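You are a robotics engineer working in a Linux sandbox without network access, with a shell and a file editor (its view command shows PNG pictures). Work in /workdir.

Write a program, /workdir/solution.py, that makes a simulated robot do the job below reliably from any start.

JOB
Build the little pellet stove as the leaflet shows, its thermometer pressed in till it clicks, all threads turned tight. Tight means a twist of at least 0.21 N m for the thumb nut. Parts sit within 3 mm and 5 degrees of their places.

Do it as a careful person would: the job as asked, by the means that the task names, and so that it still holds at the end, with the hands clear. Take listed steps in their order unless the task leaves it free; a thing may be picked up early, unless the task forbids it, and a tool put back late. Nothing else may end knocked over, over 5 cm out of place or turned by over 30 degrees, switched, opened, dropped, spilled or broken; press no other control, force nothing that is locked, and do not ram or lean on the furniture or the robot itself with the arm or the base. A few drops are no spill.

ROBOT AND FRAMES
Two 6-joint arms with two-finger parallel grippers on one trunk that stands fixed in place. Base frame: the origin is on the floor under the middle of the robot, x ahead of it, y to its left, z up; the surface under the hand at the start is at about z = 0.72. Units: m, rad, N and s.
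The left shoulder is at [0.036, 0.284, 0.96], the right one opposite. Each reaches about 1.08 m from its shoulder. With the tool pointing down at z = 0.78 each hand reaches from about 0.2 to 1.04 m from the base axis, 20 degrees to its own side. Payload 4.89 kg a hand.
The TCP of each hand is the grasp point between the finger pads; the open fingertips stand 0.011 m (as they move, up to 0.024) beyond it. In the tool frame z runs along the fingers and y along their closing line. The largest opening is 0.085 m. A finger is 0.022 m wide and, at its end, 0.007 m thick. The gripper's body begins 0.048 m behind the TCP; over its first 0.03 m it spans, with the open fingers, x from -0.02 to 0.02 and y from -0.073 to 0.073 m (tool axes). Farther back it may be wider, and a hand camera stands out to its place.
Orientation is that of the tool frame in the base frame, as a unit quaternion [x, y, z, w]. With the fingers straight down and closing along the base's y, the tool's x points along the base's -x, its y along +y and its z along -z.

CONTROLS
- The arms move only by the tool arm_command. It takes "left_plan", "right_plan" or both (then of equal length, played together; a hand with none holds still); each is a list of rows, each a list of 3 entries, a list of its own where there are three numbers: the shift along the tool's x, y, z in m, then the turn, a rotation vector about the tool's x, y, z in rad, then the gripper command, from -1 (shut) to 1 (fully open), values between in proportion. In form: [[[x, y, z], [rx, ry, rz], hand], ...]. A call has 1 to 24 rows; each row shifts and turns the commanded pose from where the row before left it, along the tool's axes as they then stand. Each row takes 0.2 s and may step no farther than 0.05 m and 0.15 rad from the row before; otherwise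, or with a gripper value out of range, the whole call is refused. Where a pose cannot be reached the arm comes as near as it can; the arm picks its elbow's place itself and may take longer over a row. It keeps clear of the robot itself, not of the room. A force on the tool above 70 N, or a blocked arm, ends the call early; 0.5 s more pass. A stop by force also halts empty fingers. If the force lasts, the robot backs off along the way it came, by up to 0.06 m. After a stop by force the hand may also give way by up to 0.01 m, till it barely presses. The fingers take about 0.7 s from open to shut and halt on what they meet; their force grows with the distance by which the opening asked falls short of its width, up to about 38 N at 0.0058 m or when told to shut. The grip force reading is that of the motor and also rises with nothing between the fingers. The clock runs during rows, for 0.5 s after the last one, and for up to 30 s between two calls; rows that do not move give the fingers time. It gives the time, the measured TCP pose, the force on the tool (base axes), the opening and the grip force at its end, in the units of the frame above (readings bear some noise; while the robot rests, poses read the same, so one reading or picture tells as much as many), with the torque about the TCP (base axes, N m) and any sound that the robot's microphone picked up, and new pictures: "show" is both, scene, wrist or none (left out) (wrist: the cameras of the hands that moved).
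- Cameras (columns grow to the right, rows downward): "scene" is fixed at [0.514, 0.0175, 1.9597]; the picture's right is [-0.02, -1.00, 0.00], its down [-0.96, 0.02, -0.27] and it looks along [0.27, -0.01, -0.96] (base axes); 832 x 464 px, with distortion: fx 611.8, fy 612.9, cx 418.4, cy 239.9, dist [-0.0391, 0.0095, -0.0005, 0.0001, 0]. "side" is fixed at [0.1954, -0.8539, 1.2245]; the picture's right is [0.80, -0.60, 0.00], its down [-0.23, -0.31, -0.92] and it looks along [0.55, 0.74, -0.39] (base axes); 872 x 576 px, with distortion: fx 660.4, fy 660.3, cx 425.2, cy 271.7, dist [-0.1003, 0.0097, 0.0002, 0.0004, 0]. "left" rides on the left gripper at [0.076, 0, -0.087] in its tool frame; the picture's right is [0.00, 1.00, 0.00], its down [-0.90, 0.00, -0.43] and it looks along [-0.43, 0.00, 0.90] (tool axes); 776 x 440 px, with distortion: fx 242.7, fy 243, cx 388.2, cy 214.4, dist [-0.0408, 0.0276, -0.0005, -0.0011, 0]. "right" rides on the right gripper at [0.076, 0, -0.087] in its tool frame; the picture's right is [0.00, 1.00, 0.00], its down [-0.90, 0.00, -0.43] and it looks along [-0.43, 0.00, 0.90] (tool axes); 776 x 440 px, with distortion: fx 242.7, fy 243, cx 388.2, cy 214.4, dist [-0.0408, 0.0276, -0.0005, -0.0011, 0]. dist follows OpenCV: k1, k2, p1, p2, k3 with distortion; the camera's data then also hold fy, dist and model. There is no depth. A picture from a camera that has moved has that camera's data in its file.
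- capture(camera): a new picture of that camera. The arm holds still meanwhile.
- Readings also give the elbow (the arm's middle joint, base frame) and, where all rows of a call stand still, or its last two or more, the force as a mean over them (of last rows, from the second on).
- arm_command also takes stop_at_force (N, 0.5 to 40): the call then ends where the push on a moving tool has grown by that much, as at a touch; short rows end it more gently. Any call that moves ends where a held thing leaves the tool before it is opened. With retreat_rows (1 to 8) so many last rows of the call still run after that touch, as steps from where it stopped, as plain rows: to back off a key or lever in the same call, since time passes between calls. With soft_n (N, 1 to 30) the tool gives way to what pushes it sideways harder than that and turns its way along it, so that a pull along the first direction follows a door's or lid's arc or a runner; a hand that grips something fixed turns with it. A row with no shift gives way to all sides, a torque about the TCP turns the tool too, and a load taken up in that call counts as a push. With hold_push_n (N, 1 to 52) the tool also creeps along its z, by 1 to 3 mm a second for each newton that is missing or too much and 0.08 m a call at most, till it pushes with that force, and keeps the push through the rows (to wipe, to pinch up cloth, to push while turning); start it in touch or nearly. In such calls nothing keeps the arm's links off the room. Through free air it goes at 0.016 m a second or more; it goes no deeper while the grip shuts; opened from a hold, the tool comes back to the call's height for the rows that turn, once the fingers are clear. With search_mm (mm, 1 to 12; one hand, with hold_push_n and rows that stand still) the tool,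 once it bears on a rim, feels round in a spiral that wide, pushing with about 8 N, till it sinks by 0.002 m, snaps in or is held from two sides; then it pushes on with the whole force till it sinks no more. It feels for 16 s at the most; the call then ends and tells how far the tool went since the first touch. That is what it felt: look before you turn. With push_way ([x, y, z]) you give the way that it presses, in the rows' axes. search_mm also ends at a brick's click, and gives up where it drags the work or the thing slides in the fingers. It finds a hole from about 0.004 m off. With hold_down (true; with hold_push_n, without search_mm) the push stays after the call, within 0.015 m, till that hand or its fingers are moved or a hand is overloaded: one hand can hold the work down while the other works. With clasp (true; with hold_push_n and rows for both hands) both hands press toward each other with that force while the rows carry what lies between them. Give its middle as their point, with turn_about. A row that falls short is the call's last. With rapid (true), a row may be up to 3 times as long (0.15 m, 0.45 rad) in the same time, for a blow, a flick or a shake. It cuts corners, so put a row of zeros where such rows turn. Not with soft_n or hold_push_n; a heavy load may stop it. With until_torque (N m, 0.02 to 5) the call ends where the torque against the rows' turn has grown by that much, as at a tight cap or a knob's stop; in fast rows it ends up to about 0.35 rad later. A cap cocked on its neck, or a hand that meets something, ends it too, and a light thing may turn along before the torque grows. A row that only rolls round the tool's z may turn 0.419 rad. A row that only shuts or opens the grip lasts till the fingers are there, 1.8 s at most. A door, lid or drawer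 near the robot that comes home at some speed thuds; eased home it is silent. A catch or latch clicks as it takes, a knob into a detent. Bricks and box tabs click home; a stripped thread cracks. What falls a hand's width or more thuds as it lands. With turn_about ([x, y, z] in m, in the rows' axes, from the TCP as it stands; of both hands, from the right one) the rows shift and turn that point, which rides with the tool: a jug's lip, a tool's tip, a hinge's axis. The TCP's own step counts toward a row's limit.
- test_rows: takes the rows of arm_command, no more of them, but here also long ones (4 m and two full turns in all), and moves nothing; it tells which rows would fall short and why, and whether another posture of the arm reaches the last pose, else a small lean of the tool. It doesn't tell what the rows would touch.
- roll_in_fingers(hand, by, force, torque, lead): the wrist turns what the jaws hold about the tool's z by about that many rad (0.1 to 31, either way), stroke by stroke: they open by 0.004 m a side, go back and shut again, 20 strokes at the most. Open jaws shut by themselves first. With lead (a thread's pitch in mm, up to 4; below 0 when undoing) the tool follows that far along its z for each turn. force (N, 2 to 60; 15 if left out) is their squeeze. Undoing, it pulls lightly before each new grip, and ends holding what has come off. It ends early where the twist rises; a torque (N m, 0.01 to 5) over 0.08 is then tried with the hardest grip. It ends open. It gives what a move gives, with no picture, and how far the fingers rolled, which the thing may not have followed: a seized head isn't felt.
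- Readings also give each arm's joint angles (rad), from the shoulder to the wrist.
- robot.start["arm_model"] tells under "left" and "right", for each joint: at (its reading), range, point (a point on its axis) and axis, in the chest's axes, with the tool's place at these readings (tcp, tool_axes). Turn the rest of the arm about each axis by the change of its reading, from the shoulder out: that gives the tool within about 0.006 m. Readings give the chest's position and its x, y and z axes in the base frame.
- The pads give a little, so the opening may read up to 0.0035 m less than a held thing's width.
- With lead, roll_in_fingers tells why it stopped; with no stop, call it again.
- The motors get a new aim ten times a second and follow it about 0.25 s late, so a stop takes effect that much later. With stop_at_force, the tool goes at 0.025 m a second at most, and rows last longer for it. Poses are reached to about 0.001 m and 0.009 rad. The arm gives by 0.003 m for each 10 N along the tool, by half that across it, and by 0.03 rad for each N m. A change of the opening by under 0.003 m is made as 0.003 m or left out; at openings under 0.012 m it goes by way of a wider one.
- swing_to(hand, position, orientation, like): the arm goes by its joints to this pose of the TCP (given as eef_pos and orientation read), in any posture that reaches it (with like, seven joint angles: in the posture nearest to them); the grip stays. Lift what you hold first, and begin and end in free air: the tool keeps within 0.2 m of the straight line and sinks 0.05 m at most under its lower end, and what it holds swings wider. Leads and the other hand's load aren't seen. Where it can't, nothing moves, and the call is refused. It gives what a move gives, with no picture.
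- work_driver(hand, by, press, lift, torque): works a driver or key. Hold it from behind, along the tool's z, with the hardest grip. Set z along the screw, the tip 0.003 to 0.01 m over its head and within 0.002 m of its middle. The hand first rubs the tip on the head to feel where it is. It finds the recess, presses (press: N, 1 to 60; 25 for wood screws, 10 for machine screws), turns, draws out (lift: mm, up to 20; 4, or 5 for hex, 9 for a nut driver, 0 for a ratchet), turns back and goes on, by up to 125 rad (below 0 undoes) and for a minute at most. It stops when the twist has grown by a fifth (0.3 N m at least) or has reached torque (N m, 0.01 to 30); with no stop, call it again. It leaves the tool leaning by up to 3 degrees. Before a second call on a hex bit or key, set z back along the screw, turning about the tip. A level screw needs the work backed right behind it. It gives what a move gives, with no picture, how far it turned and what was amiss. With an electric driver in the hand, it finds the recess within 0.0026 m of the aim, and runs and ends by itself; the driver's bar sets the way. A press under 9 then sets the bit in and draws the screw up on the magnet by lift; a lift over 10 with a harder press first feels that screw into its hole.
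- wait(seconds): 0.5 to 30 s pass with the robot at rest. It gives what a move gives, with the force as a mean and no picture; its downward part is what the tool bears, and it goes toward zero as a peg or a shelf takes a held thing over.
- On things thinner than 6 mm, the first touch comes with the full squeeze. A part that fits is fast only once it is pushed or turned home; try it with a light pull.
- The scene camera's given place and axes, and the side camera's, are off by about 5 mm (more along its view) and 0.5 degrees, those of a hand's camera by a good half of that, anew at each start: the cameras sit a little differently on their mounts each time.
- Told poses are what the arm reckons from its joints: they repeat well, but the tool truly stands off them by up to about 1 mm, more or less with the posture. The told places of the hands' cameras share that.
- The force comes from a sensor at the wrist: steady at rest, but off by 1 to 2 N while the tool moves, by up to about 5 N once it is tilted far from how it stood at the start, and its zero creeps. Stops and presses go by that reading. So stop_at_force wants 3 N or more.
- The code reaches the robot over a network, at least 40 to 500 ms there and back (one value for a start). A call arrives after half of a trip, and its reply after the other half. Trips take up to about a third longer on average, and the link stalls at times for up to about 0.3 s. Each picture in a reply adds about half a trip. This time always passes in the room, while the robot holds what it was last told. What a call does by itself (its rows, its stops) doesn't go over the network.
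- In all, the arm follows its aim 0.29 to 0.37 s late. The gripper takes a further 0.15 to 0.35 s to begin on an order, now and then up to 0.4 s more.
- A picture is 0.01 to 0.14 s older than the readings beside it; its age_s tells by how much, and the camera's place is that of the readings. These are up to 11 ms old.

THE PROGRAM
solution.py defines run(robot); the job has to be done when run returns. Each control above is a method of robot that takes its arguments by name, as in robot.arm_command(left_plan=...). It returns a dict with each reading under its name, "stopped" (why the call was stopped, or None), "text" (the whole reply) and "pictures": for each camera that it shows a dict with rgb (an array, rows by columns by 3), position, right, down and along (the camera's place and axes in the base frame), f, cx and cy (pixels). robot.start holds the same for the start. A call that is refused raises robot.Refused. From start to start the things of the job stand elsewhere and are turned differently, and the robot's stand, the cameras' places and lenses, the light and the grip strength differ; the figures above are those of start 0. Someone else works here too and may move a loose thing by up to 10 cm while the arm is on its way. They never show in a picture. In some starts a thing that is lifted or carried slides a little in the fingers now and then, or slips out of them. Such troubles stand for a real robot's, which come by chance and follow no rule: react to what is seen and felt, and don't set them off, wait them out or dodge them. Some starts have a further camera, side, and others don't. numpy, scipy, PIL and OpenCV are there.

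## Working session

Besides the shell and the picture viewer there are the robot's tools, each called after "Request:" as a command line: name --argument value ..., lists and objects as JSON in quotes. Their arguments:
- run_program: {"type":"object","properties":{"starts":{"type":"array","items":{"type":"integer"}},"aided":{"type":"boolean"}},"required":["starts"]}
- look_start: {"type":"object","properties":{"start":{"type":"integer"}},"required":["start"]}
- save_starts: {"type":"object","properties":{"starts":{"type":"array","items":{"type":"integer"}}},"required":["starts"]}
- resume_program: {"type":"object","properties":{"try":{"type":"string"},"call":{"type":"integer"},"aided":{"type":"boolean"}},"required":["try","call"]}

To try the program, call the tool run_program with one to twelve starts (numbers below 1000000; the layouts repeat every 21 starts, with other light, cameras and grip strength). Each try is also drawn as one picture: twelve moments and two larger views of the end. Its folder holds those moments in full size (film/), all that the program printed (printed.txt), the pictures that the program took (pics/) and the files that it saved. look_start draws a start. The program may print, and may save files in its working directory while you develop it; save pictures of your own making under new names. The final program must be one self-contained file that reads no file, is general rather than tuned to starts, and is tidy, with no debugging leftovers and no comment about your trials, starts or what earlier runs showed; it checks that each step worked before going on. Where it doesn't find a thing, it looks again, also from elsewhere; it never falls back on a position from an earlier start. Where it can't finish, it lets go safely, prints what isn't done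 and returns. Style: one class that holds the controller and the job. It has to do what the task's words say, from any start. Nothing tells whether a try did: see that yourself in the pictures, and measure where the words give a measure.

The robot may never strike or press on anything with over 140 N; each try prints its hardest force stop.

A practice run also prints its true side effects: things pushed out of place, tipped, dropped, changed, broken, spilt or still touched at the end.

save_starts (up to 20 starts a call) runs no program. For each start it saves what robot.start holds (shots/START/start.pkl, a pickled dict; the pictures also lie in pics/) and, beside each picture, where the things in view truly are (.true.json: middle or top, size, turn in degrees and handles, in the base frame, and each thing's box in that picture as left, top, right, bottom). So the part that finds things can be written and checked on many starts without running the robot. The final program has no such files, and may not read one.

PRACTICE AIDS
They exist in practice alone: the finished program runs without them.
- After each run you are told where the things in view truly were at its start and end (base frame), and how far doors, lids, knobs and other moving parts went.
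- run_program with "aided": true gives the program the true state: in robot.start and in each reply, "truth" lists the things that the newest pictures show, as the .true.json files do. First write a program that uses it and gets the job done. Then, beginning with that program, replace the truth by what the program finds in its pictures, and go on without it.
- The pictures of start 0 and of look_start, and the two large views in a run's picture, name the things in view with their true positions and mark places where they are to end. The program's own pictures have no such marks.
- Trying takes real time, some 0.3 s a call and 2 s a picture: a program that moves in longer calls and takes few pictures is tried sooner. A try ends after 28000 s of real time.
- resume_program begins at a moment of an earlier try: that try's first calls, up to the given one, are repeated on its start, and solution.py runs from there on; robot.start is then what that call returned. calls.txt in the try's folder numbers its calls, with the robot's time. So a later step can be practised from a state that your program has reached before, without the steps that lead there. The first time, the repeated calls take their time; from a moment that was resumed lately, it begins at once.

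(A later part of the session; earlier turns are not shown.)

```bash
cd /workdir; cat src/c_arm.py src/c_steps.py src/c_vision.py
```

```text
# ---------------------------------------------------------------- the arms

SIDES = {'left': 1, 'right': -1}
UPPER_ARM, FOREARM, WRIST_ASIDE, WRIST_AHEAD, TOOL_LENGTH = 0.425, 0.392, 0.134, 0.1, 0.2421
WIDEST = 0.085
DOWN = frame(turn=Y * np.pi)
LENS = np.array([0.076, 0, -0.087])
HAND_BALLS = np.array([(0.084, 0, -0.1, 0.026), (0.05, 0, -0.118, 0.02), (0, 0, -0.11, 0.044), (0, 0, -0.15, 0.048),
                       (0, 0, -0.195, 0.054), (0, 0, -0.242, 0.062), (0, 0, -0.27, 0.056)])


def shoulder(hand):
    return np.array([0.06, 0.42 * SIDES[hand], 0.96])


def bearing(hand, point):
    """The direction and the distance of a point from the arm's first axis."""
    way = point[:2] - shoulder(hand)[:2]
    return np.arctan2(way[1], way[0]), size(way)


def posture(hand, pose):
    """How the arm stands with its tool in this pose, and how awkward that is; None if it can't get there."""
    x, y, z = pose[:3, :3].T
    wrist = pose[:3, 3] - TOOL_LENGTH * z
    heading, radius = bearing(hand, wrist)
    if radius < 0.22:
        return None
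    swing = heading + SIDES[hand] * np.arcsin(WRIST_ASIDE / radius)
    out, aside = np.array([np.cos(swing), np.sin(swing), 0]), np.array([-np.sin(swing), np.cos(swing), 0])
    ahead = unit(Z * (z @ out) - out * z[2])
    cuff = wrist - WRIST_AHEAD * ahead + SIDES[hand] * WRIST_ASIDE * aside
    far, high = (cuff - shoulder(hand)) @ out, cuff[2] - shoulder(hand)[2]
    bend = (far ** 2 + high ** 2 - UPPER_ARM ** 2 - FOREARM ** 2) / (2 * UPPER_ARM * FOREARM)
    roll = np.arctan2(-y @ ahead, -x @ ahead)
    if not -0.93 < bend < 0.98 or abs(roll) > 2.95 or abs(z @ aside) > 0.88:
        return None
    elbow = np.arccos(bend)
    lift = np.arctan2(far, high) - np.arctan2(FOREARM * np.sin(elbow), UPPER_ARM + FOREARM * bend)
    return Record(knee=shoulder(hand) + UPPER_ARM * (out * np.sin(lift) + Z * np.cos(lift)), cuff=cuff, wrist=wrist,
                  ahead=ahead, inward=-SIDES[hand] * aside, roll=roll, elbow=elbow,
                  strain=0.05 * abs(roll) + max(0, abs(roll) - 2.6) + 1.5 * max(0, 0.55 - elbow))


def arm_balls(hand, pose):
    """Balls (x, y, z, radius) that cover the arm and the hand's camera; None if the pose is out of reach."""
    arm = posture(hand, pose)
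    if arm is None:
        return None
    links = ((shoulder(hand) + 0.138 * arm.inward, arm.knee + 0.138 * arm.inward, 7, 0.075),
             (arm.knee, arm.cuff, 8, 0.06), (arm.cuff - 0.012 * arm.inward, arm.cuff + 0.134 * arm.inward, 4, 0.06),
             (arm.wrist - 0.125 * arm.ahead, arm.wrist - 0.05 * arm.ahead, 2, 0.06))
    return np.vstack([np.c_[np.linspace(a, b, count), np.full(count, radius)] for a, b, count, radius in links]
                     + [np.c_[carry(pose, HAND_BALLS[:, :3]), HAND_BALLS[:, 3]]])


def drawn_in(hand, pose):
    """The pose itself, or the nearest one toward the arm's first axis that the arm reaches."""
    way = unit((shoulder(hand) - pose[:3, 3]) * (1, 1, 0))
    for step in np.arange(0, min(0.3, bearing(hand, pose[:3, 3])[1] - 0.7), 0.005):
        if posture(hand, shifted(pose, way * step)):
            return shifted(pose, way * step)
    return pose


def line(a, b):
    """Poses along the straight way from a to b."""
    count = int(max(size(a[:3, 3] - b[:3, 3]) / 0.015, angle_between(a, b) / 0.1)) + 2
    return [between(a, b, share) for share in np.linspace(0, 1, count)]


def arc(hand, a, b, laps, bulge):
    """Poses from a to b round the arm's first axis, bulging aside; the tool turns about the upright, so its load stays level."""
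    yaw = yaw_of(b @ inverse(a)) + 2 * np.pi * laps
    tilt = turn_of(inverse(frame(turn=Z * yaw) @ a) @ b)
    ends = np.array([bearing(hand, pose[:3, 3]) for pose in (a, b)])
    poses = []
    for share in np.linspace(0, 1, int(max((apart(a, b) + size(bulge)) / 0.02, np.hypot(yaw, size(tilt)) / 0.1)) + 2):
        heading, radius = ends[0] + (ends[1] - ends[0]) * share
        pose = frame(turn=Z * yaw * share) @ a @ frame(turn=tilt * share)
        pose[:2, 3] = shoulder(hand)[:2] + radius * direction(heading) + bulge * np.sin(np.pi * share)
        poses.append(pose)
    return poses


def relief(scenery, margin):
    """A function that tells how high these things stand within the margin round any points."""
    def cells(points):
        return tuple(np.rint(points[..., axis] / 0.005 + 300).astype(int).clip(0, 599) for axis in (0, 1))

    heights = np.full((600, 600), TABLE, np.float32)
    for shape, pose in scenery:
        points = carry(pose, np.vstack([shape.points, facing_surface(shape, pose, pose[:3, 3] + 9 * Z)[0]]))
        np.maximum.at(heights, cells(points), points[:, 2])
    heights = cv2.dilate(heights, cv2.getStructuringElement(cv2.MORPH_ELLIPSE, (2 * round(margin / 0.005) + 1,) * 2))
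    return lambda points: heights[cells(points)]


def rows_along(poses, step, grip):
    """Rows that lead along the poses in steps of this length at most, easing in and out."""
    spans = [max(size(a[:3, 3] - b[:3, 3]) / step, angle_between(a, b) / min(0.14, 0.02 + 3 * step), 1e-9)
             for a, b in zip(poses, poses[1:])]
    count = int(sum(spans)) + 3
    weights = np.cumsum([0] + [min(k + 1, count - k, 3) for k in range(count)])
    places = np.interp(weights / weights[-1] * sum(spans), np.cumsum([0] + spans), np.arange(len(poses)))
    stops = [between(poses[k], poses[k + 1], place - k)
             for place, k in zip(places, np.minimum(places.astype(int), len(spans) - 1))]
    moves = [inverse(a) @ b for a, b in zip(stops, stops[1:])]
    return [[move[:3, 3].tolist(), turn_of(move).tolist(), grip] for move in moves]


def fingertip(opening):
    """How far the fingertips stand beyond the TCP."""
    return np.sqrt(0.0575 ** 2 - (opening / 2 - 0.0057) ** 2) - 0.033


@cache
def gripper(opening):
    """The gripper's model in the tool's frame."""
    pad, tip = opening / 2 / MM, fingertip(opening) / MM
    finger = np.array([(0, 0), (7, 0), (17, -28), (33, -50), (0, -50)]) + (pad, tip)
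    links = [(pad + 14, tip - 42), (pad + 34, tip - 48), (70, -78), (45, -92), (4, -78), (pad, tip - 46)]
    return model([tube(44, (-250, -80), BLACK), box((-20, 20), (-40, 40), (-80, -48), BLACK),
                  *mirrored(lambda s: [prism(np.multiply(outline, (s, 1)), 0, -half, half, BLACK)
                                       for outline, half in ((finger, 11.5), (links, 20))])], 8)


def hold(point, heading, width, beyond, floor=-99, cost=0.0):
    """A way to take a part (mm): the pads meet it at the point and reach so far beyond, but not below the floor."""
    return Record(point=np.array(point) * MM, heading=heading, width=width * MM, beyond=beyond * MM, floor=floor * MM,
                  cost=cost)


def all_round(level, *measures):
    return [hold((0, 0, level), heading, *measures) for heading in np.radians(np.arange(0, 180, 15))]


ACROSS = np.pi / 2
HOLDS = {
    'base': [hold((-130.2, 0, 38), ACROSS, 4, 5)],
    'brick': [hold((0, 0, 17), 0, 50, 5, 11)],
    'guard': [hold((0, y, 44), ACROSS, 3, 8, cost=abs(y) / 400) for y in (0, -25, 25, -50, 50, -70, 70)],
    'grate': mirrored(lambda s: [hold((s * 26.5, 0, 28), ACROSS, 3, 8), hold((0, s * 63.5, 28), 0, 3, 8, cost=0.15)]),
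    'hood': [hold((12, 0, 124), 0, 17.4, 9), hold((12, 0, 124), ACROSS, 70, 9, cost=0.3)],
    'nut': all_round(10, 28, 6, 3),
    'thermometer': all_round(31, 34, 5, 21),
    'front': [hold((-14.5, 0, 84), 0, 49, 9)],
    'hopper': all_round(45, 56, 10),
    'lid': all_round(20, 19, 6),
    'chimney': all_round(85, 46, 12),
    'cowl': all_round(30, 54, 7)}


@cache
def grasps(name):
    """The tool's poses in a part's frame that take it, upright and leaning about the fingers' closing line."""
    found = []
    for way, flip, lean in product(HOLDS[name], (0, np.pi), np.radians(np.arange(-60, 61, 7.5))):
        pads = frame(way.point, Z * (way.heading + flip)) @ frame(turn=Y * lean) @ DOWN
        for back in np.arange(0, way.beyond + 0.004, 0.001):
            pose = pads @ frame(Z * (way.beyond - back - fingertip(way.width)))
            points = carry(pose, gripper(way.width + 0.005).points)
            if points[:, 2].min() > way.floor and distance(SHAPES[name], points).min() > 0.001:
                found.append(Record(pose=pose, width=way.width, lean=abs(lean), cost=way.cost + 3 * abs(lean)))
                break
    return found


# ---------------------------------------------------------------- the leaflet

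def seat(name, place, depth, on='base', above=None, narrows=None, drop=0, catch=0, push=10, snug=(0, 0, 0)):
    """A step of the leaflet, in mm and N.

    The part has its place on the base, goes in so deep into what it sits on, and is past all rims below the height
    narrows. It is let go short of its place where the fingers have no room (drop), or where it meets a thread or a clip
    (catch). It takes this push at most. Some parts are set snug against one side, and a plate leans on that side.
    """
    return Record(name=name, place=frame(np.array(place) * MM), depth=depth * MM, on=on, push=push, snug=np.array(snug),
                  above=(above or depth + 25) * MM, narrows=(narrows or depth - 3) * MM, drop=drop * MM,
                  short=(drop + catch) * MM, lean=frame(turn=0.04 * np.cross(Z, snug) * (name in PLATE_PLACES)),
                  most_lean=0.0 if name == 'nut' else 9.0)


STEPS = [seat('brick', (-37.05, 76.2, 30), 14, drop=3, snug=Y), seat('brick', (-37.05, -76.2, 30), 14, drop=3, snug=-Y),
         seat('brick', (-37.05, 25.5, 30), 22, narrows=11, drop=10, snug=Y), seat('brick', (-37.05, -25, 30), 22, narrows=11, drop=10),
         seat('guard', (60.15, 0, 30), 14, snug=-X), seat('grate', (100.9, 0, 30), 8),
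         seat('hood', (0.3, 0, 30), 26, above=85, narrows=12),
         *(seat('nut', (0, y, 85), 13, 'hood', catch=7.5) for y in (140, -140)),
         seat('thermometer', (-29, -46, 114.5), 22.5, 'hood', catch=7.5, push=18),
         seat('front', (-141.2, 0, 30), 26),
         seat('hopper', (101, 0, 118), 12, 'hood'), seat('lid', (101, 0, 167.3), 8, 'hopper'),
         seat('chimney', (-91, 0, 130), 14.5, 'hood', push=25), seat('cowl', (-91, 0, 218), 12, 'chimney')]
STOW_THERMOMETER = seat('thermometer', (0, 0, 11.5), 20.5, 'stand')
PLACES = {'base': np.eye(4), 'stand': np.eye(4), **{step.name: step.place for step in STEPS}}
BULKY = 'hood', 'front'  # in the hand, these hide the stove from its camera
NUT_TORQUE, NUT_PITCH = 0.3, 1.25
BACK, LIFT, RELEASE = 0.07, 0.025, 0.009

# ---------------------------------------------------------------- pictures

def camera_pose(view):
    """Where the camera stood: its told place with the correction found for its mount."""
    return view.told @ view.mount.fix


def project(view, points):
    """The pixels of points that are given in the camera's frame."""
    x, y = (points[:, :2] / np.maximum(points[:, 2:], 1e-3)).T
    k1, k2, p1, p2, k3 = view.dist
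    r2 = np.minimum(x * x + y * y, view.widest)
    gain = 1 + r2 * (k1 + r2 * (k2 + r2 * k3))
    return np.c_[x * gain + 2 * p1 * x * y + p2 * (r2 + 2 * x * x),
                 y * gain + 2 * p2 * x * y + p1 * (r2 + 2 * y * y)] * view.focal + view.centre


def make_view(picture, mount, hands):
    """A picture with its camera's data, and the hands (model, pose) that may hide things in it."""
    u, _, vt = np.linalg.svd(np.array([picture['right'], picture['down'], picture['along']], float).T)
    told = frame(picture['position'])
    told[:3, :3] = u @ vt
    image = cv2.GaussianBlur(np.asarray(picture['rgb'], np.float32), (0, 0), 0.7)
    focal = np.array([picture['f'], picture.get('fy', picture['f'])])
    centre = np.array([picture['cx'], picture['cy']])
    return Record(image=image + 12, told=told, mount=mount, hands=hands, focal=focal, centre=centre, grey=None,
                  dist=np.array(picture.get('dist', np.zeros(5)), float), widest=1.2 * np.sum((centre / focal) ** 2))


def sample(image, pixels):
    """The picture's values at these pixels, an array of any shape by two."""
    listed = pixels.reshape(len(pixels), -1, 2).astype(np.float32)
    values = cv2.remap(image, listed, None, cv2.INTER_LINEAR, borderMode=cv2.BORDER_REPLICATE)
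    return values.reshape(*pixels.shape[:-1], -1)


def shades(view, points):
    """The logarithms of the picture's colours at these points (base frame), an array of any shape by three."""
    pixels = project(view, carry(inverse(camera_pose(view)), points.reshape(-1, 3)))
    return np.log(sample(view.image, pixels.reshape(*points.shape[:-1], 2)))


def commonest(shade):
    """The middle of the densest cluster among these shades."""
    spots = np.c_[shade[:, [0, 2]] - shade[:, 1:2], shade.mean(1) / 5]
    near = size(spots[:, None] - spots[None]) < 0.045
    return np.median(shade[near[near.sum(1).argmax()]], 0)


def likeness(view, shade, paint, upward):
    """How much these shades look like a paint (0 to 1) on a face whose normal points so far upward."""
    red, green, blue = np.moveaxis(shade - view.grey, -1, 0)
    colour = np.stack([red - green, blue - green, (red + green + blue) / 3 + 0.35 * (upward < 0.5)], -1)
    return np.exp(-0.5 * np.mean(((colour - COLOURS[paint, :3]) / COLOURS[paint, 3:]) ** 2, -1))


def in_sight(view, points, others=(), border=4):
    """Which points (base frame) lie in the picture, hidden neither by a hand nor by the other things."""
    camera = camera_pose(view)
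    local = carry(inverse(camera), points)
    pixels = project(view, local)
    rows, columns = view.image.shape[:2]
    seen = (local[:, 2] > 0.03) & np.all((pixels > border) & (pixels < (columns - border, rows - border)), 1)
    for shape, pose in (*view.hands, *others):
        if seen.any():
            eye = carry(inverse(pose), camera[:3, 3])
            rays = carry(inverse(pose), points[seen]) - eye
            seen[seen] = trace(shape, eye, unit(rays))[0] > size(rays) - 0.002
    return seen


def facing_edges(shape, pose, eye):
    """The model's edge points that show from the eye, with their tangents and the directions across them.

    Each also has the sign of the contrast expected across it (0: unknown), a weight that is low for bare steel, which
    mirrors what is round it, and tells whether the paint changes there.
    """
    eye = carry(inverse(pose), eye)
    points, tangents = outline_points(shape, eye)
    reach = size(points - eye)
    across = np.cross(unit(points - eye), tangents)
    slant = size(across)
    across = unit(across)
    (d0, n0, p0), (d1, n1, p1) = (trace(shape, eye, unit(points + across * side - eye)) for side in (-2e-4, 2e-4))
    nearer = np.minimum(d0, d1)
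    bold = (p0 != p1) | np.isinf(d0 + d1)
    shows = bold | (abs(d0.clip(0, 9) - d1.clip(0, 9)) > 0.004) | (np.sum(n0 * n1, 1) < 0.9)
    keep = (nearer - reach < 0.003) & (reach - nearer < 0.0045) & (slant > 0.25) & shows
    tones = [np.where(np.isfinite(d), TONES[p] + 0.5 * (n @ pose[2, :3] - 1), 0.0)
             for d, n, p in ((d0, n0, p0), (d1, n1, p1))]
    contrast = np.nan_to_num(tones[1] - tones[0])
    weight = np.where(((p0 == STEEL) | np.isinf(d0)) & ((p1 == STEEL) | np.isinf(d1)), 0.3, 1.0)
    return [values[keep] for values in (points, tangents, across, np.sign(contrast) * (abs(contrast) > 0.3), weight, bold)]


def facing_surface(shape, pose, eye, count=400):
    """Points spread over the side of the model that shows from the eye, with their paints and how they face up."""
    eye = carry(inverse(pose), eye)
    rays = unit(np.random.default_rng(0).uniform(shape.low, shape.high, (count, 3)) - eye)
    depths, normals, paints = trace(shape, eye, rays)
    hit = np.isfinite(depths)
    return eye + rays[hit] * depths[hit, None], paints[hit], normals[hit] @ pose[2, :3]


def visible_edges(view, shape, pose, others=()):
    """Those facing edges that lie in the view and that nothing hides."""
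    *facing, _ = facing_edges(shape, pose, camera_pose(view)[:3, 3])
    seen = in_sight(view, carry(pose, facing[0]), others)
    points, tangents, across, sign, weight = (values[seen] for values in facing)
    return Record(view=view, points=points, tangents=tangents, across=across, sign=sign, weight=weight,
                  part=seen.sum() / max(1, len(seen)))


def edge_pixels(edges, pose, camera=None):
    """Where the edge points fall in their view, and the unit normals of the edges there."""
    local = inverse(camera_pose(edges.view) if camera is None else camera) @ pose
    pixels, ahead, aside = (project(edges.view, carry(local, edges.points + 1e-4 * way))
                            for way in (0, edges.tangents, edges.across))
    normals = unit(ahead - pixels)[:, ::-1] * (1, -1)
    return pixels, normals * np.sign(np.sum(normals * (aside - pixels), 1))[:, None]


def edge_profiles(edges, pixels, normals, reach):
    """How strongly the picture shows the expected edge at each half pixel along each normal."""
    steps = np.arange(-reach - 1, reach + 1.1, 0.5)
    lines = pixels[:, None] + steps[:, None] * normals[:, None]
    along = normals[:, None, ::-1] * (1, -1)
    values = sum(sample(edges.view.image, lines + k * along) for k in (-1.5, 0, 1.5)) / 3
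    level = cv2.blur(values, (21, 1), borderType=cv2.BORDER_REFLECT)
    slope = (values[:, 2:] - values[:, :-2]) / level[:, 1:-1]
    grey = slope.mean(2)
    colour = (size(slope - grey[..., None]) - 0.012).clip(0)
    grey = np.where(edges.sign[:, None] == 0, abs(grey), (grey * edges.sign[:, None]).clip(0))
    return steps[1:-1], np.hypot(grey, colour)


def match_edges(edges, pose, reach):
    """For each edge point the pixel of the best edge near it, its normal, how clear it is (0 to 1) and the profile."""
    pixels, normals = edge_pixels(edges, pose)
    steps, strength = edge_profiles(edges, pixels, normals, reach)
    before, middle, after = strength[:, :-2], strength[:, 1:-1], strength[:, 2:]
    clear = np.where((middle >= before) & (middle > after), middle ** 2 / (middle ** 2 + FAINT ** 2), 0)
    best = np.argmax(clear * middle ** 0.25 * np.exp(-0.7 * (steps[1:-1] / reach) ** 2), 1)
    before, middle, after, clear = (v[np.arange(len(best)), best] for v in (before, middle, after, clear))
    offset = steps[1:-1][best] + (0.25 * (before - after) / np.minimum(before - 2 * middle + after, -1e-9)).clip(-1, 1)
    return pixels + normals * offset[:, None], normals, clear, strength


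def best_jump(strength, slopes, spread, reach):
    """The step that brings most edge points onto edges, found by breeding ever finer trial steps from the best ones."""
    widths = np.linalg.cholesky(np.linalg.inv(slopes.T @ slopes / len(slopes) * (3 / reach) ** 2 + np.diag(spread ** -2.0)))
    random = np.random.default_rng(0)
    few = random.permutation(len(slopes))[:400]
    merit, slopes = (strength / (strength + 4 * FAINT))[few], slopes[few]
    trials = np.zeros((1, len(spread)))
    for count, scale, keep in ((2000, 1.5, 40), (1000, 0.6, 25), (700, 0.35, 12), (400, 0.2, 1)):
        changes = random.normal(size=(count, len(spread))) * random.uniform(0, scale, (count, 1)) @ widths.T
        trials = np.vstack([trials, np.resize(trials, changes.shape) + changes])
        places = np.rint(2 * (trials @ slopes.T + reach)).astype(int).clip(0, merit.shape[1] - 1)
        scores = merit[np.arange(len(few)), places].mean(1) - 0.003 * np.sum((trials / spread) ** 2, 1)
        trials = trials[np.argsort(-scores)[:keep]]
    return trials[0]


def fit(views, shape, pose, slack, others=(), reaches=(5, 2.5, 1.5), calibrate=False, pivot=None):
    """Moves the model till its edges lie on those of the pictures.

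    slack is how far it may shift and turn along the axes of pivot (left out: level axes at its own origin). With
    calibrate the cameras' mounts are corrected too. Gives the pose and the share of the edge points that were found.
    """
    pivot = frame(pose[:3, 3], Z * yaw_of(pose)) if pivot is None else pivot
    mounts = list({id(v.mount): v.mount for v in views}.values()) if calibrate else []
    spread = np.concatenate([slack] + [m.slack for m in mounts])
    free = np.flatnonzero(spread)
    start, state, share = inverse(pivot) @ pose, np.zeros(len(spread)), 0.0
    for k, mount in enumerate(mounts, 1):
        state[6 * k:6 * k + 6] = *mount.fix[:3, 3], *turn_of(mount.fix)

    def apply(values):
        for k, mount in enumerate(mounts, 1):
            mount.fix = frame(*values[6 * k:6 * k + 6].reshape(2, 3))
        return pivot @ frame(values[:3], values[3:6]) @ start

    def misses(values):
        moved = apply(values)
        return np.concatenate([np.sum((project(e.view, carry(inverse(camera_pose(e.view)) @ moved, e.points))
                                       - found) * normals, 1) for e, (found, normals, *_) in zip(all_edges, matches)])

    for reach in reaches:
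        all_edges = [e for e in (visible_edges(v, shape, pose, others) for v in views) if len(e.points) > 5]
        if not all_edges:
            return pose, 0.0
        matches = [match_edges(e, pose, reach) for e in all_edges]
        weight = np.concatenate([e.weight for e in all_edges])
        clear = np.concatenate([m[2] for m in matches]) * weight / weight.mean()
        miss = misses(state)
        slopes = np.array([(misses(state + 1e-5 * np.eye(len(state))[k]) - miss) / 1e-5 for k in free]).T
        step, trust = np.zeros(len(free)), min(1.0, 40 * len(matches) / len(miss))
        if reach > 3.5:
            step = best_jump(np.vstack([m[3] for m in matches]), slopes, spread[free], reach)
        else:
            for _ in range(6):
                weights = trust * clear / (1 + ((miss + slopes @ step) / (0.35 * reach)) ** 2) ** 2
                step = -np.linalg.solve((slopes.T * weights) @ slopes + np.diag(spread[free] ** -2.0),
                                        (slopes.T * weights) @ miss + state[free] / spread[free] ** 2)
        state[free] += step
        pose = apply(state)
        share = float(np.mean(clear * (abs(miss + slopes @ step) < 1.0)))
    return pose, share


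def colour_match(views, shape, pose, others=()):
    """How well the model's paints agree with the pictures (0 to 1)."""
    likes = [[]]
    for view in views:
        points, paints, upward = facing_surface(shape, pose, camera_pose(view)[:3, 3])
        points = carry(pose, points)
        likes.append(likeness(view, shades(view, points), paints, upward)[in_sight(view, points, others)])
    likes = np.concatenate(likes)
    return likes.sum() / max(1, len(likes))


def read_needle(view, pose):
    """The thermometer's pose, turned about its stem so that it has the needle where the picture shows it."""
    angles = np.radians(np.arange(360))
    spokes = np.insert(direction(angles).T[:, None] * np.linspace(0.004, 0.01, 7)[:, None], 2, 0.037, 2)
    shade = shades(view, carry(pose, spokes))
    redness = (0.5 * shade[..., 0] - shade[..., 1]).mean(1)
    redness = sum(np.roll(redness, k) * (7 - abs(k)) for k in range(-6, 7)) / 49
    if redness.max() - np.median(redness) < 0.04:
        return pose
    return pose @ frame(turn=Z * (angles[redness.argmax()] - NEEDLE))


def propose(view, shape, rest, angles, area, half):
    """Poses of a model that lies on the table as rest says, turned by one of the angles: the likeliest first.

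    The search covers half[0] by half[1] to either side of the pose area. The picture is laid flat at the heights of
    the model's points, and each of them votes with the edge or the colour that it finds there.
    """
    radius = size(carry(rest, shape.points)[:, :2]).max()
    cell = max(0.0025, radius / 30)
    rim = int(radius / cell) + 2
    xs, ys = (np.arange(-int(h / cell) - rim, int(h / cell) + rim + 1) * cell for h in half)
    ground = carry(area, np.stack(np.meshgrid(xs, ys, 0.0, indexing='ij'), -1)[:, :, 0])
    inner = ground[rim:-rim, rim:-rim]
    eye = camera_pose(view)[:3, 3]

    @cache
    def layer(level):
        points = ground + Z * level
        coarse = in_sight(view, points[::4, ::4].reshape(-1, 3)).reshape(points[::4, ::4].shape[:2])
        shade = shades(view, points)
        slopes = [cv2.Sobel(shade, cv2.CV_32F, dx, 1 - dx) / 8 for dx in (0, 1)]
        return shade, slopes, coarse.repeat(4, 0).repeat(4, 1)[:len(xs), :len(ys)]

    @cache
    def edge_cue(level, sector):
        _, (along_x, along_y), seen = layer(level)
        cos, sin = np.cos(sector * np.pi / 12), np.sin(sector * np.pi / 12)
        strength = (size(along_y * cos - along_x * sin) - 1.5 * size(along_x * cos + along_y * sin)).clip(0)
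        return np.where(seen, strength / (strength + 0.06), 0.15).astype(np.float32)

    @cache
    def paint_cue(level, paint, upward):
        shade, _, seen = layer(level)
        return np.where(seen, likeness(view, shade, paint, upward), 0.3).astype(np.float32)

    def votes(points, cue, *keys):
        total = np.zeros(inner.shape[:2], np.float32)
        chosen = np.linspace(0, len(points) - 1, min(60, len(points))).astype(int)
        for k in chosen:
            row, column = np.rint(points[k, :2] / cell).astype(int) + rim
            level = round(points[k, 2] / 2 / cell) * 2 * cell
            total += cue(level, *(key[k] for key in keys))[row:row + len(total), column:column + total.shape[1]]
        return total / max(1, len(chosen))

    scores = []
    for angle in angles:
        lying = frame(turn=Z * angle) @ rest
        points, tangents, *_, bold = facing_edges(shape, area @ lying, eye)
        tangents = tangents @ lying[:3, :3].T
        level = bold & (abs(tangents[:, 2]) < 0.4)
        sectors = np.rint(np.arctan2(tangents[level, 1], tangents[level, 0]) * 12 / np.pi).astype(int) % 12
        surface, paints, upward = facing_surface(shape, area @ lying, eye)
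        scores.append(votes(carry(lying, points[level]), edge_cue, sectors)
                      * votes(carry(lying, surface), paint_cue, paints, upward > 0.5))
    best, turns = np.max(scores, 0), np.argmax(scores, 0)
    while best.max() > 0.1:
        row, column = np.unravel_index(best.argmax(), best.shape)
        yield area @ frame((xs[row + rim], ys[column + rim], 0), Z * angles[turns[row, column]]) @ rest
        best[size(inner - inner[row, column]) < 0.02] = 0
```

```bash
cd /workdir; cat src/d_control.py src/e_find.py
```

```text
# ---------------------------------------------------------------- the robot at work

FAST, CARRYING, NEAR, FEELING, CREEPING = 0.045, 0.03, 0.012, 0.003, 0.001  # lengths of a row
STILL = [0, 0, 0]
SENSOR_BACK = 0.14  # about this point behind the TCP the moment reads with the least noise


class StoveBuilder:
    """The controller and the job. One hand works at a time; a setback in a step is raised as a RuntimeError."""

    def __init__(self, robot):
        self.robot = robot
        self.hand = 'left'
        self.load = self.in_hand = self.held_width = self.turn = self.errand = None
        self.opening = dict.fromkeys(SIDES, WIDEST)
        self.mounts = {camera: Record(fix=np.eye(4), slack=np.repeat((shift, turn), 3)) for camera, shift, turn
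                       in (('left', 0.003, 0.005), ('right', 0.003, 0.005), ('scene', 0.006, 0.009))}
        self.things, self.done = [], []
        self.table = self.base = self.home = None
        self.note(robot.start)
        self.middle = (self.tools['left'][:3, 3] + self.tools['right'][:3, 3]) / 2
        self.rests = {hand: self.rest_pose(hand, bearing(hand, self.tools[hand][:3, 3])[0]) for hand in SIDES}

    # ------------------------------------------------------------ moving

    @property
    def tool(self):
        return self.tools[self.hand]

    def note(self, reply):
        """Keeps the readings of a reply."""
        self.reply = reply
        self.tools = {hand: frame(reply[f'{hand}_eef_pos'], Rotation.from_quat(reply[f'{hand}_orientation']).as_rotvec())
                      for hand in SIDES}
        self.width = reply[f'{self.hand}_gripper_width']
        self.force = np.array(reply[f'{self.hand}_contact_force'])
        self.moment = reply[f'{self.hand}_moment'] + np.cross(SENSOR_BACK * self.tool[:3, 2], self.force)
        if self.load:
            self.load.pose = self.tool @ self.in_hand

    def grip_command(self):
        return 2 * self.opening[self.hand] / WIDEST - 1

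    def play(self, rows, **options):
        """Plays rows on the working hand. Tells why it was stopped, if it was."""
        for first in range(0, len(rows), 24):
            self.note(self.robot.arm_command(**{f'{self.hand}_plan': rows[first:first + 24]}, **options))
            if self.load and (self.width < self.held_width - 0.0025 or 'left the tool' in self.reply['text']):
                lost, self.load = self.load, None
                lost.known = False
                raise RuntimeError(f'the {lost.name} slipped out of the fingers')
            if self.reply['stopped']:
                return self.reply['stopped']
        return None

    def stand(self, rows=2, **options):
        return self.play([[STILL, STILL, self.grip_command()]] * rows, **options)

    def move(self, goal, step=NEAR, **options):
        """Goes straight to the goal. Tells why it was stopped, if it was."""
        return self.play(rows_along([self.tool, goal], step, self.grip_command()), **options)

    def nudge(self, *shifts, turn=STILL):
        """Makes these small steps (base axes), and then stands still for a steady reading."""
        rows = [[(shift @ self.tool[:3, :3]).tolist(), list(turn), self.grip_command()] for shift in shifts]
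        self.play(rows + [[STILL, STILL, self.grip_command()]] * 3)

    def settle(self, goal):
        """Brings the load to the goal as nearly as the arm's steps of a millimetre allow."""
        if self.move(goal @ inverse(self.in_hand), 0.005, stop_at_force=6):
            return
        for _ in range(2):
            shift = np.round((goal - self.load.pose)[:3, 3] / 0.00105) * MM * (1, 1, 0)
            turn = turn_of(inverse(self.tool) @ goal @ inverse(self.in_hand))
            turn *= abs(turn) > 0.006
            if shift.any() or turn.any():
                self.nudge(shift, turn=turn.tolist())
        LOG('    miss', POSE(inverse(goal) @ self.load.pose)) #D

    def set_fingers(self, opening):
        self.opening[self.hand] = min(WIDEST, opening)
        self.stand(1)

    def release(self, opening):
        self.load = None
        self.set_fingers(opening)

    def clearance(self, hand, poses, opening, load=None, in_hand=None, without=()):
        """The least gap between the arm, with its load, and all else in these poses; -1 if one is out of reach."""
        points = gripper(round(opening, 3)).points
        if load:
            points = np.vstack([points, carry(in_hand, load.shape.points[::2])])
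        arms = [arm_balls(hand, pose) for pose in poses]
        if any(arm is None for arm in arms):
            return -1.0
        balls = np.vstack(arms + [np.c_[carry(pose, points), np.zeros(len(points))] for pose in poses])
        other = 'left' if hand == 'right' else 'right'
        idle = np.vstack([arm_balls(other, self.rests[other]), (*self.rests[other][:3, 3], 0.075), (0, 0, 0.9, 0.17)])
        outer = np.vstack([arm[9:] for arm in arms] + [(*pose[:3, 3], 0.075) for pose in poses])
        gap = np.min(size(outer[:, None, :3] - idle[:, :3]) - outer[:, 3:] - idle[:, 3])
        for shape, pose in self.scenery(load, *without) + self.room():
            local = carry(inverse(pose), balls[:, :3])
            near = np.max(np.maximum(shape.low - local, local - shape.high), 1) < balls[:, 3] + 0.04
            if near.any():
                gap = min(gap, np.min(distance(shape, local[near]) - balls[near, 3]))
        return min(gap, 0.04)

    def route(self, goal):
        """Poses along a clear way to the goal. An empty hand keeps well up; a load stays low and off other things."""
        hand, opening, start = self.hand, max(self.width, self.opening[self.hand]), self.tool
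        gap = partial(self.clearance, hand, opening=opening, load=self.load, in_hand=self.in_hand)
        needs = [min(0.01, gap([end])) - 0.003 for end in (start, goal)]
        if apart(start, goal) < 0.04 and angle_between(start, goal) < 0.4 and gap(line(start, goal)) > min(needs):
            return line(start, goal)
        rims = HAND_BALLS[:, None, :3] + HAND_BALLS[:, None, 3:] * np.array([X, -X, Y, -Y, Z])
        carried = carry(self.in_hand, self.load.shape.points) if self.load else np.zeros((1, 3))
        hanging = np.vstack([carried, gripper(round(opening, 3)).points[::2], *rims])
        floor, slope = (TABLE, 1.5) if self.load else (TABLE + 0.11, 0.5)
        ground = relief(self.scenery(self.load), 0.02 if self.load else 0.035)

        def way(laps, spare, bulge):
            poses = np.array([drawn_in(hand, shifted(pose, Z * (max(start[2, 3], goal[2, 3]) - pose[2, 3])))
                              for pose in arc(hand, start, goal, laps, bulge)])
            places = poses[:, :3, 3]
            offsets = hanging @ poses[:, :3, :3].transpose(0, 2, 1)
            under = ground(places[:, None] + offsets).clip(floor)
            levels = np.max(under + spare - offsets[..., 2], 1)
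            levels[[0, -1]] = np.maximum(levels[[0, -1]], (start[2, 3], goal[2, 3]))
            gone = np.cumsum(size(np.diff(places, axis=0, prepend=places[:1])))
            levels = cv2.dilate(levels, np.ones(3)).ravel()
            places[:, 2] = np.max(levels - slope * abs(gone[:, None] - gone), 1)
            risk = places[:, 2] - TABLE + 0.1 * (under[:, :len(carried)].max(1) > floor + 0.005)
            if self.load:
                risk += np.any(abs(carry(inverse(self.table), places)[:, :2]) > np.subtract(TABLE_HALF, 0.05), 1)
            return np.diff(gone) @ (0.05 + risk[1:]), poses

        bulges = [np.zeros(2)] + [length * direction(k * np.pi / 4) for length in (0.07, 0.15, 0.25) for k in range(8)]
        for spare, laps in product((0.02, 0.07, 0.14), (0, 1, -1)):
            if not all(posture(hand, drawn_in(hand, shifted(pose, Z * (0.95 - pose[2, 3]))))
                       for pose in arc(hand, start, goal, laps, bulges[0])[2:-2:2]):
                continue
            ways = (way(laps, spare, bulge) for bulge in bulges)
            for _, poses in sorted(ways, key=lambda way: way[0]) if self.load else ways:
                across = [drawn_in(hand, pose) for pose in poses]
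                up, down = line(start, across[0]), line(across[-1], goal)
                if gap(up) > needs[0] and gap(down) > needs[1] and all(
                        gap(half) > min(0.012, gap(half[:1]) - 0.003)
                        for half in (across[:len(across) // 2], across[:len(across) // 2 - 1:-1])):
                    return up + across + down
        raise RuntimeError('there is no clear way')

    def travel(self, goal):
        if self.play(rows_along(self.route(goal), CARRYING if self.load else FAST, self.grip_command())):
            raise RuntimeError('the arm was stopped on its way')
        if size((goal - self.tool)[:3, 3]) > 0.02 or angle_between(goal, self.tool) > 0.15:
            raise RuntimeError('the arm did not get where it was sent')

    @staticmethod
    def rest_pose(hand, heading):
        return flat(*shoulder(hand)[:2], heading, 1.08) @ frame(X * 0.29, Z * 0.45 * SIDES[hand]) @ DOWN

    def rest(self):
        """Takes the working hand out of the way."""
        self.opening[self.hand] = WIDEST if self.width > 0.06 else self.opening[self.hand]
        if size(self.tool[:3, 3] - self.rests[self.hand][:3, 3]) > 0.02:
            self.travel(self.rests[self.hand])

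    def use(self, hand):
        if hand != self.hand:
            self.rest()
            self.hand = hand
            self.note(self.reply)

    # ------------------------------------------------------------ looking

    def view_of(self, camera, picture):
        hands = [camera] if camera in SIDES else SIDES
        view = make_view(picture, self.mounts[camera], [
            (gripper(round(min(WIDEST, self.reply[f'{hand}_gripper_width']), 3)), self.tools[hand]) for hand in hands])
        area, half = (flat(*self.middle[:2]), (0.3, 0.3)) if self.table is None else (self.table, TABLE_HALF)
        eye = camera_pose(view)
        rays = np.c_[np.random.default_rng(0).uniform(-1, 1, (1200, 2)) * view.centre / view.focal, np.ones(1200)] @ eye[:3, :3].T
        ground = eye[:3, 3] + rays * (TABLE - eye[2, 3]) / rays[:, 2:]
        ground = ground[in_sight(view, ground)]
        bare = np.all(abs(carry(inverse(area), ground)[:, :2]) < half, 1) & in_sight(view, ground, self.scenery() + self.room())
        view.grey = commonest(shades(view, ground[bare] if bare.sum() > 20 else ground))
        SNAP(self, camera, view) #D
        return view

    def look(self):
        """A picture of the working hand's camera, taken at rest."""
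        self.stand(show='wrist')
        return self.view_of(self.hand, self.reply['pictures'][self.hand])

    def overview(self):
        self.rest()
        return self.view_of('scene', self.robot.capture(camera='scene')['pictures']['scene'])

    def scenery(self, *without):
        """The models and poses of the known things, which may hide others."""
        return [(t.shape, t.pose) for t in self.things if t.known and not among(t, without)]

    def room(self):
        return [] if self.table is None else [(ROOM, self.table)]

    def hands_for(self, point):
        return sorted(SIDES, key=lambda hand: bearing(hand, point)[1] - 0.1 * (hand == self.hand))

    def look_at(self, point, reach, hands=None, roll=0.0):
        """Brings a hand's camera to this distance from the point and takes a picture; None if no hand can."""
        hands = hands or self.hands_for(point)
        for lean, hand, turn in product(np.radians(np.arange(0, 61, 15)), hands, (0, 0.5, -0.5)):
            heading = bearing(hand, point)[0] + 0.15 * SIDES[hand] + turn
            pose = frame(turn=Z * heading) @ frame(turn=Y * -lean) @ frame(turn=Z * roll) @ DOWN
            pose[:3, 3] = point - pose[:3, :3] @ (LENS + reach * np.array([-0.17, 0, 0.985]))
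            if self.clearance(hand, [pose], WIDEST) > 0.025:
                self.use(hand)
                self.opening[hand] = WIDEST
                self.travel(pose)
                return self.look()
        return None

    def look_across(self, tool):
        """A picture of what lies under this pose of the tool with the hand turned well aside, if there is room for that."""
        for lift, roll in product((0.02, 0.06, 0.11), (1.4, 0.9)):
            poses = [shifted(tool @ frame(turn=Z * roll * side), Z * lift) for side in (1, -1)]
            poses = [pose for pose in poses if self.clearance(self.hand, [pose], self.opening[self.hand]) > 0.015]
            if poses:
                self.travel(min(poses, key=lambda pose: posture(self.hand, pose).strain))
                return [self.look()]
        return []

    def rate(self, thing, views, pose):
        """Fits a loose thing to the views from this pose on. Gives the pose and how surely the thing is there (0 to 1)."""
        spins = thing.name in ROUND and lean_of(pose) < 0.3
        slack = 0.01, 0.01, 0.0003, 0, 0.05 * (thing.name in PLATE_PLACES), 0 if spins else 0.06
        others = self.scenery(thing)
        found, share = fit(views, thing.shape, pose, slack, others, (10, 5, 2.5, 1.5))
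        shown = max(visible_edges(view, thing.shape, found, others).part for view in views)
        sureness = share * colour_match(views, thing.shape, found, others) * min(1.0, shown / 0.35)
        if thing.name == 'thermometer' and views[-1].mount is not self.mounts['scene']:
            found = read_needle(views[-1], found)
        return shifted(found, Z * (pose[2, 3] - found[2, 3])), sureness

    def is_vacant(self, thing, pose):
        """Whether no other known thing is on the table where this one would be."""
        own = footprint(thing.shape, [pose], 0)
        others = [footprint(*other[:1], other[1:], 0) for other in self.scenery(thing) if on_table(*other)]
        return not on_table(thing.shape, pose) or all(
            overlap(own, other) < 0.3 * min(cv2.contourArea(own), cv2.contourArea(other)) for other in others)

    def find(self, thing, view, area, half, rests=(np.eye(4),), swing=np.pi, guesses=(), enough=0.4):
        """Searches an area of the view for a thing, turned by swing at most. Tells whether it is there."""
        poses = list(guesses)
        for rest in rests:
            sides = LIKE_SIDES.get(thing.name, 1) if lean_of(rest) < 0.3 else 1
            steps = int(min(swing, np.pi / sides) / 0.07) if sides < 24 else 0
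            proposed = propose(view, thing.shape, rest, np.arange(-steps, steps + 1) * 0.07, area, half)
            poses += islice((pose for pose in islice(proposed, 60) if self.is_vacant(thing, pose)), 3)
        if rests and swing == np.pi and thing.name in ('base', 'hood', 'full rack'):
            poses += [pose @ frame(turn=Z * np.pi) for pose in poses[:3]]
        rated = [self.rate(thing, [view], pose) for pose in poses]
        pose, sureness = max((r for r in rated if self.is_vacant(thing, r[0])), key=lambda r: r[1], default=(None, 0))
        LOG(f'  find {thing.name} {sureness:.2f} of', np.round([r[1] for r in rated], 2), POSE(pose), TRUE(thing.name, pose)) #D
        found = sureness > enough * (0.8 if thing.name in ('base', 'hopper') else 1)
        if found:
            thing.pose, thing.known = pose, True
        return found

    def find_near(self, thing, view):
        """Finds a thing at or near its last place, and brings the places of its neighbours up to date."""
        area = ground_of(thing.pose)
        rests = [inverse(area) @ thing.pose]
        found = (self.find(thing, view, area, (0, 0), (), guesses=[thing.pose], enough=0.55)
                 or self.find(thing, view, area, (0.025, 0.025), rests, 0.15, enough=0.65)
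                 or self.find(thing, view, area, (0.13, 0.13), rests, guesses=[thing.pose]))
        for other in self.things:
            if not among(other, (thing, self.base, self.load)) and other.known and apart(other.pose, area) < 0.2:
                pose, sureness = self.rate(other, [view], other.pose)
                other.pose = pose if sureness > 0.55 else other.pose
        return found

    def search(self, thing, view=None):
        """Looks for a thing all over the table: from above, then with the hands' cameras."""
        thing.known = False
        area, half = (flat(*self.middle[:2]), (0.6, 0.6)) if self.table is None else (self.table, TABLE_HALF)
        LOG('search', thing.name) #D
        if self.find(thing, view or self.overview(), area, half):
            return
        spots = carry(area, [(x, y, 0.03) for x in (-0.28, -0.05, 0.2) for y in (-0.42, -0.14, 0.14, 0.42)])
        for spot in sorted(spots, key=lambda spot: size(spot - thing.pose[:3, 3])):
            view = self.look_at(spot, 0.33)
            if view and self.find(thing, view, flat(*spot[:2], yaw_of(area)), (0.2, 0.22)):
                return
        raise RuntimeError(f'the {thing.name} is nowhere to be seen')

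    def add(self, name, pose=None):
        thing = Record(name=name, shape=SHAPES[name], known=pose is not None,
                       pose=flat(*self.middle[:2]) if pose is None else pose)
        self.things.append(thing)
        return thing

    def find_table(self, view):
        """Fits the table's outline round the base, and picks resting places for the hands that keep off the wall."""
        self.table, share = fit([view], TOP, ground_of(self.base.pose), (0.01, 0.01, 0, 0, 0, 0.01), self.scenery())
        LOG('table', POSE(inverse(self.base.pose) @ self.table), round(share, 2)) #D
        for hand in SIDES:
            poses = (self.rest_pose(hand, heading * SIDES[hand]) for heading in np.arange(-0.3, -1.2, -0.15))
            self.rests[hand] = next((p for p in poses if self.clearance(hand, [p], WIDEST) > 0.035), self.rests[hand])

    def survey(self):
        """Finds the base, the table and all the parts."""
        self.things = []
        for hand in SIDES:
            self.use(hand)
            self.rest()
        view = self.overview()
        self.base = self.add('base')
        self.search(self.base, view)
        self.find_table(view)
        for hand in SIDES:
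            self.hand = hand
            self.note(self.reply)
            self.rest()
        seen = self.base.pose
        self.find_base()
        view.mount.fix = inverse(view.told) @ self.base.pose @ inverse(seen) @ camera_pose(view)
        fit([view], self.base.shape, self.base.pose, np.zeros(6), reaches=(3, 2, 1.5), calibrate=True)
        self.find_table(view)
        view = self.overview()
        missing = []
        for name in ('hood', 'full rack', *['brick'] * 4, 'grate', 'hopper', 'nut', 'nut', 'stand', 'lid', 'thermometer',
                     'cowl', 'chimney'):
            if not self.find(self.add(name), view, self.table, TABLE_HALF):
                missing.append(self.things[-1])
        for thing in missing:
            self.search(thing, view)
        rack = self.named('full rack')[0]
        rack.name, rack.shape = 'rack', SHAPES['rack']
        for name, place in PLATE_PLACES.items():
            self.add(name, rack.pose @ place)
        self.calibrate()
        self.home = self.base.pose

    def named(self, name):
        return [thing for thing in self.things if thing.name == name]

    def find_base(self, hands=None):
        """Looks at the base from near by and finds its pose. Gives the view."""
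        for reach in (0.27, 0.33, 0.39):
            view = self.look_at(carry(self.base.pose, Z * self.base.shape.high[2] / 2), reach, hands)
            if view and self.find_near(self.base, view):
                return view
        raise RuntimeError('the base does not show where it should be')

    def calibrate(self):
        """Finds how the hands' cameras truly sit, from pictures of the base with each hand turned to all sides."""
        base = self.base
        for hand in self.hands_for(base.pose[:3, 3])[::-1]:
            views = [self.look_at(carry(base.pose, Z * 0.03), reach, [hand], roll)
                     for reach, roll in ((0.2, 1.9), (0.3, 0.6), (0.2, -0.6), (0.27, -1.9))]
            views = [view for view in views if view]
            if len(views) < 3:
                continue
            mount, before, results = self.mounts[hand], self.mounts[hand].fix, []
            for depth in (0, -0.007, 0.007, -0.013, 0.013):
                mount.fix = before @ frame(Z * depth)
                pose, share = fit(views, base.shape, base.pose, (0.01, 0.01, 0, 0, 0, 0.05), self.scenery(base),
                                  (14, 10, 6, 3, 2, 1.5, 1.5), calibrate=True)
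                LOG('calibrated', hand, len(views), round(share, 2), POSE(mount.fix), POSE(pose)) #D
                results.append((share, pose, mount.fix))
                if share > 0.62:
                    break
            share, pose, fix = max(results, key=lambda result: result[0])
            if share < 0.45:
                mount.fix = before
                raise RuntimeError('the pictures of the base do not agree')
            base.pose, mount.fix = pose, fix
```

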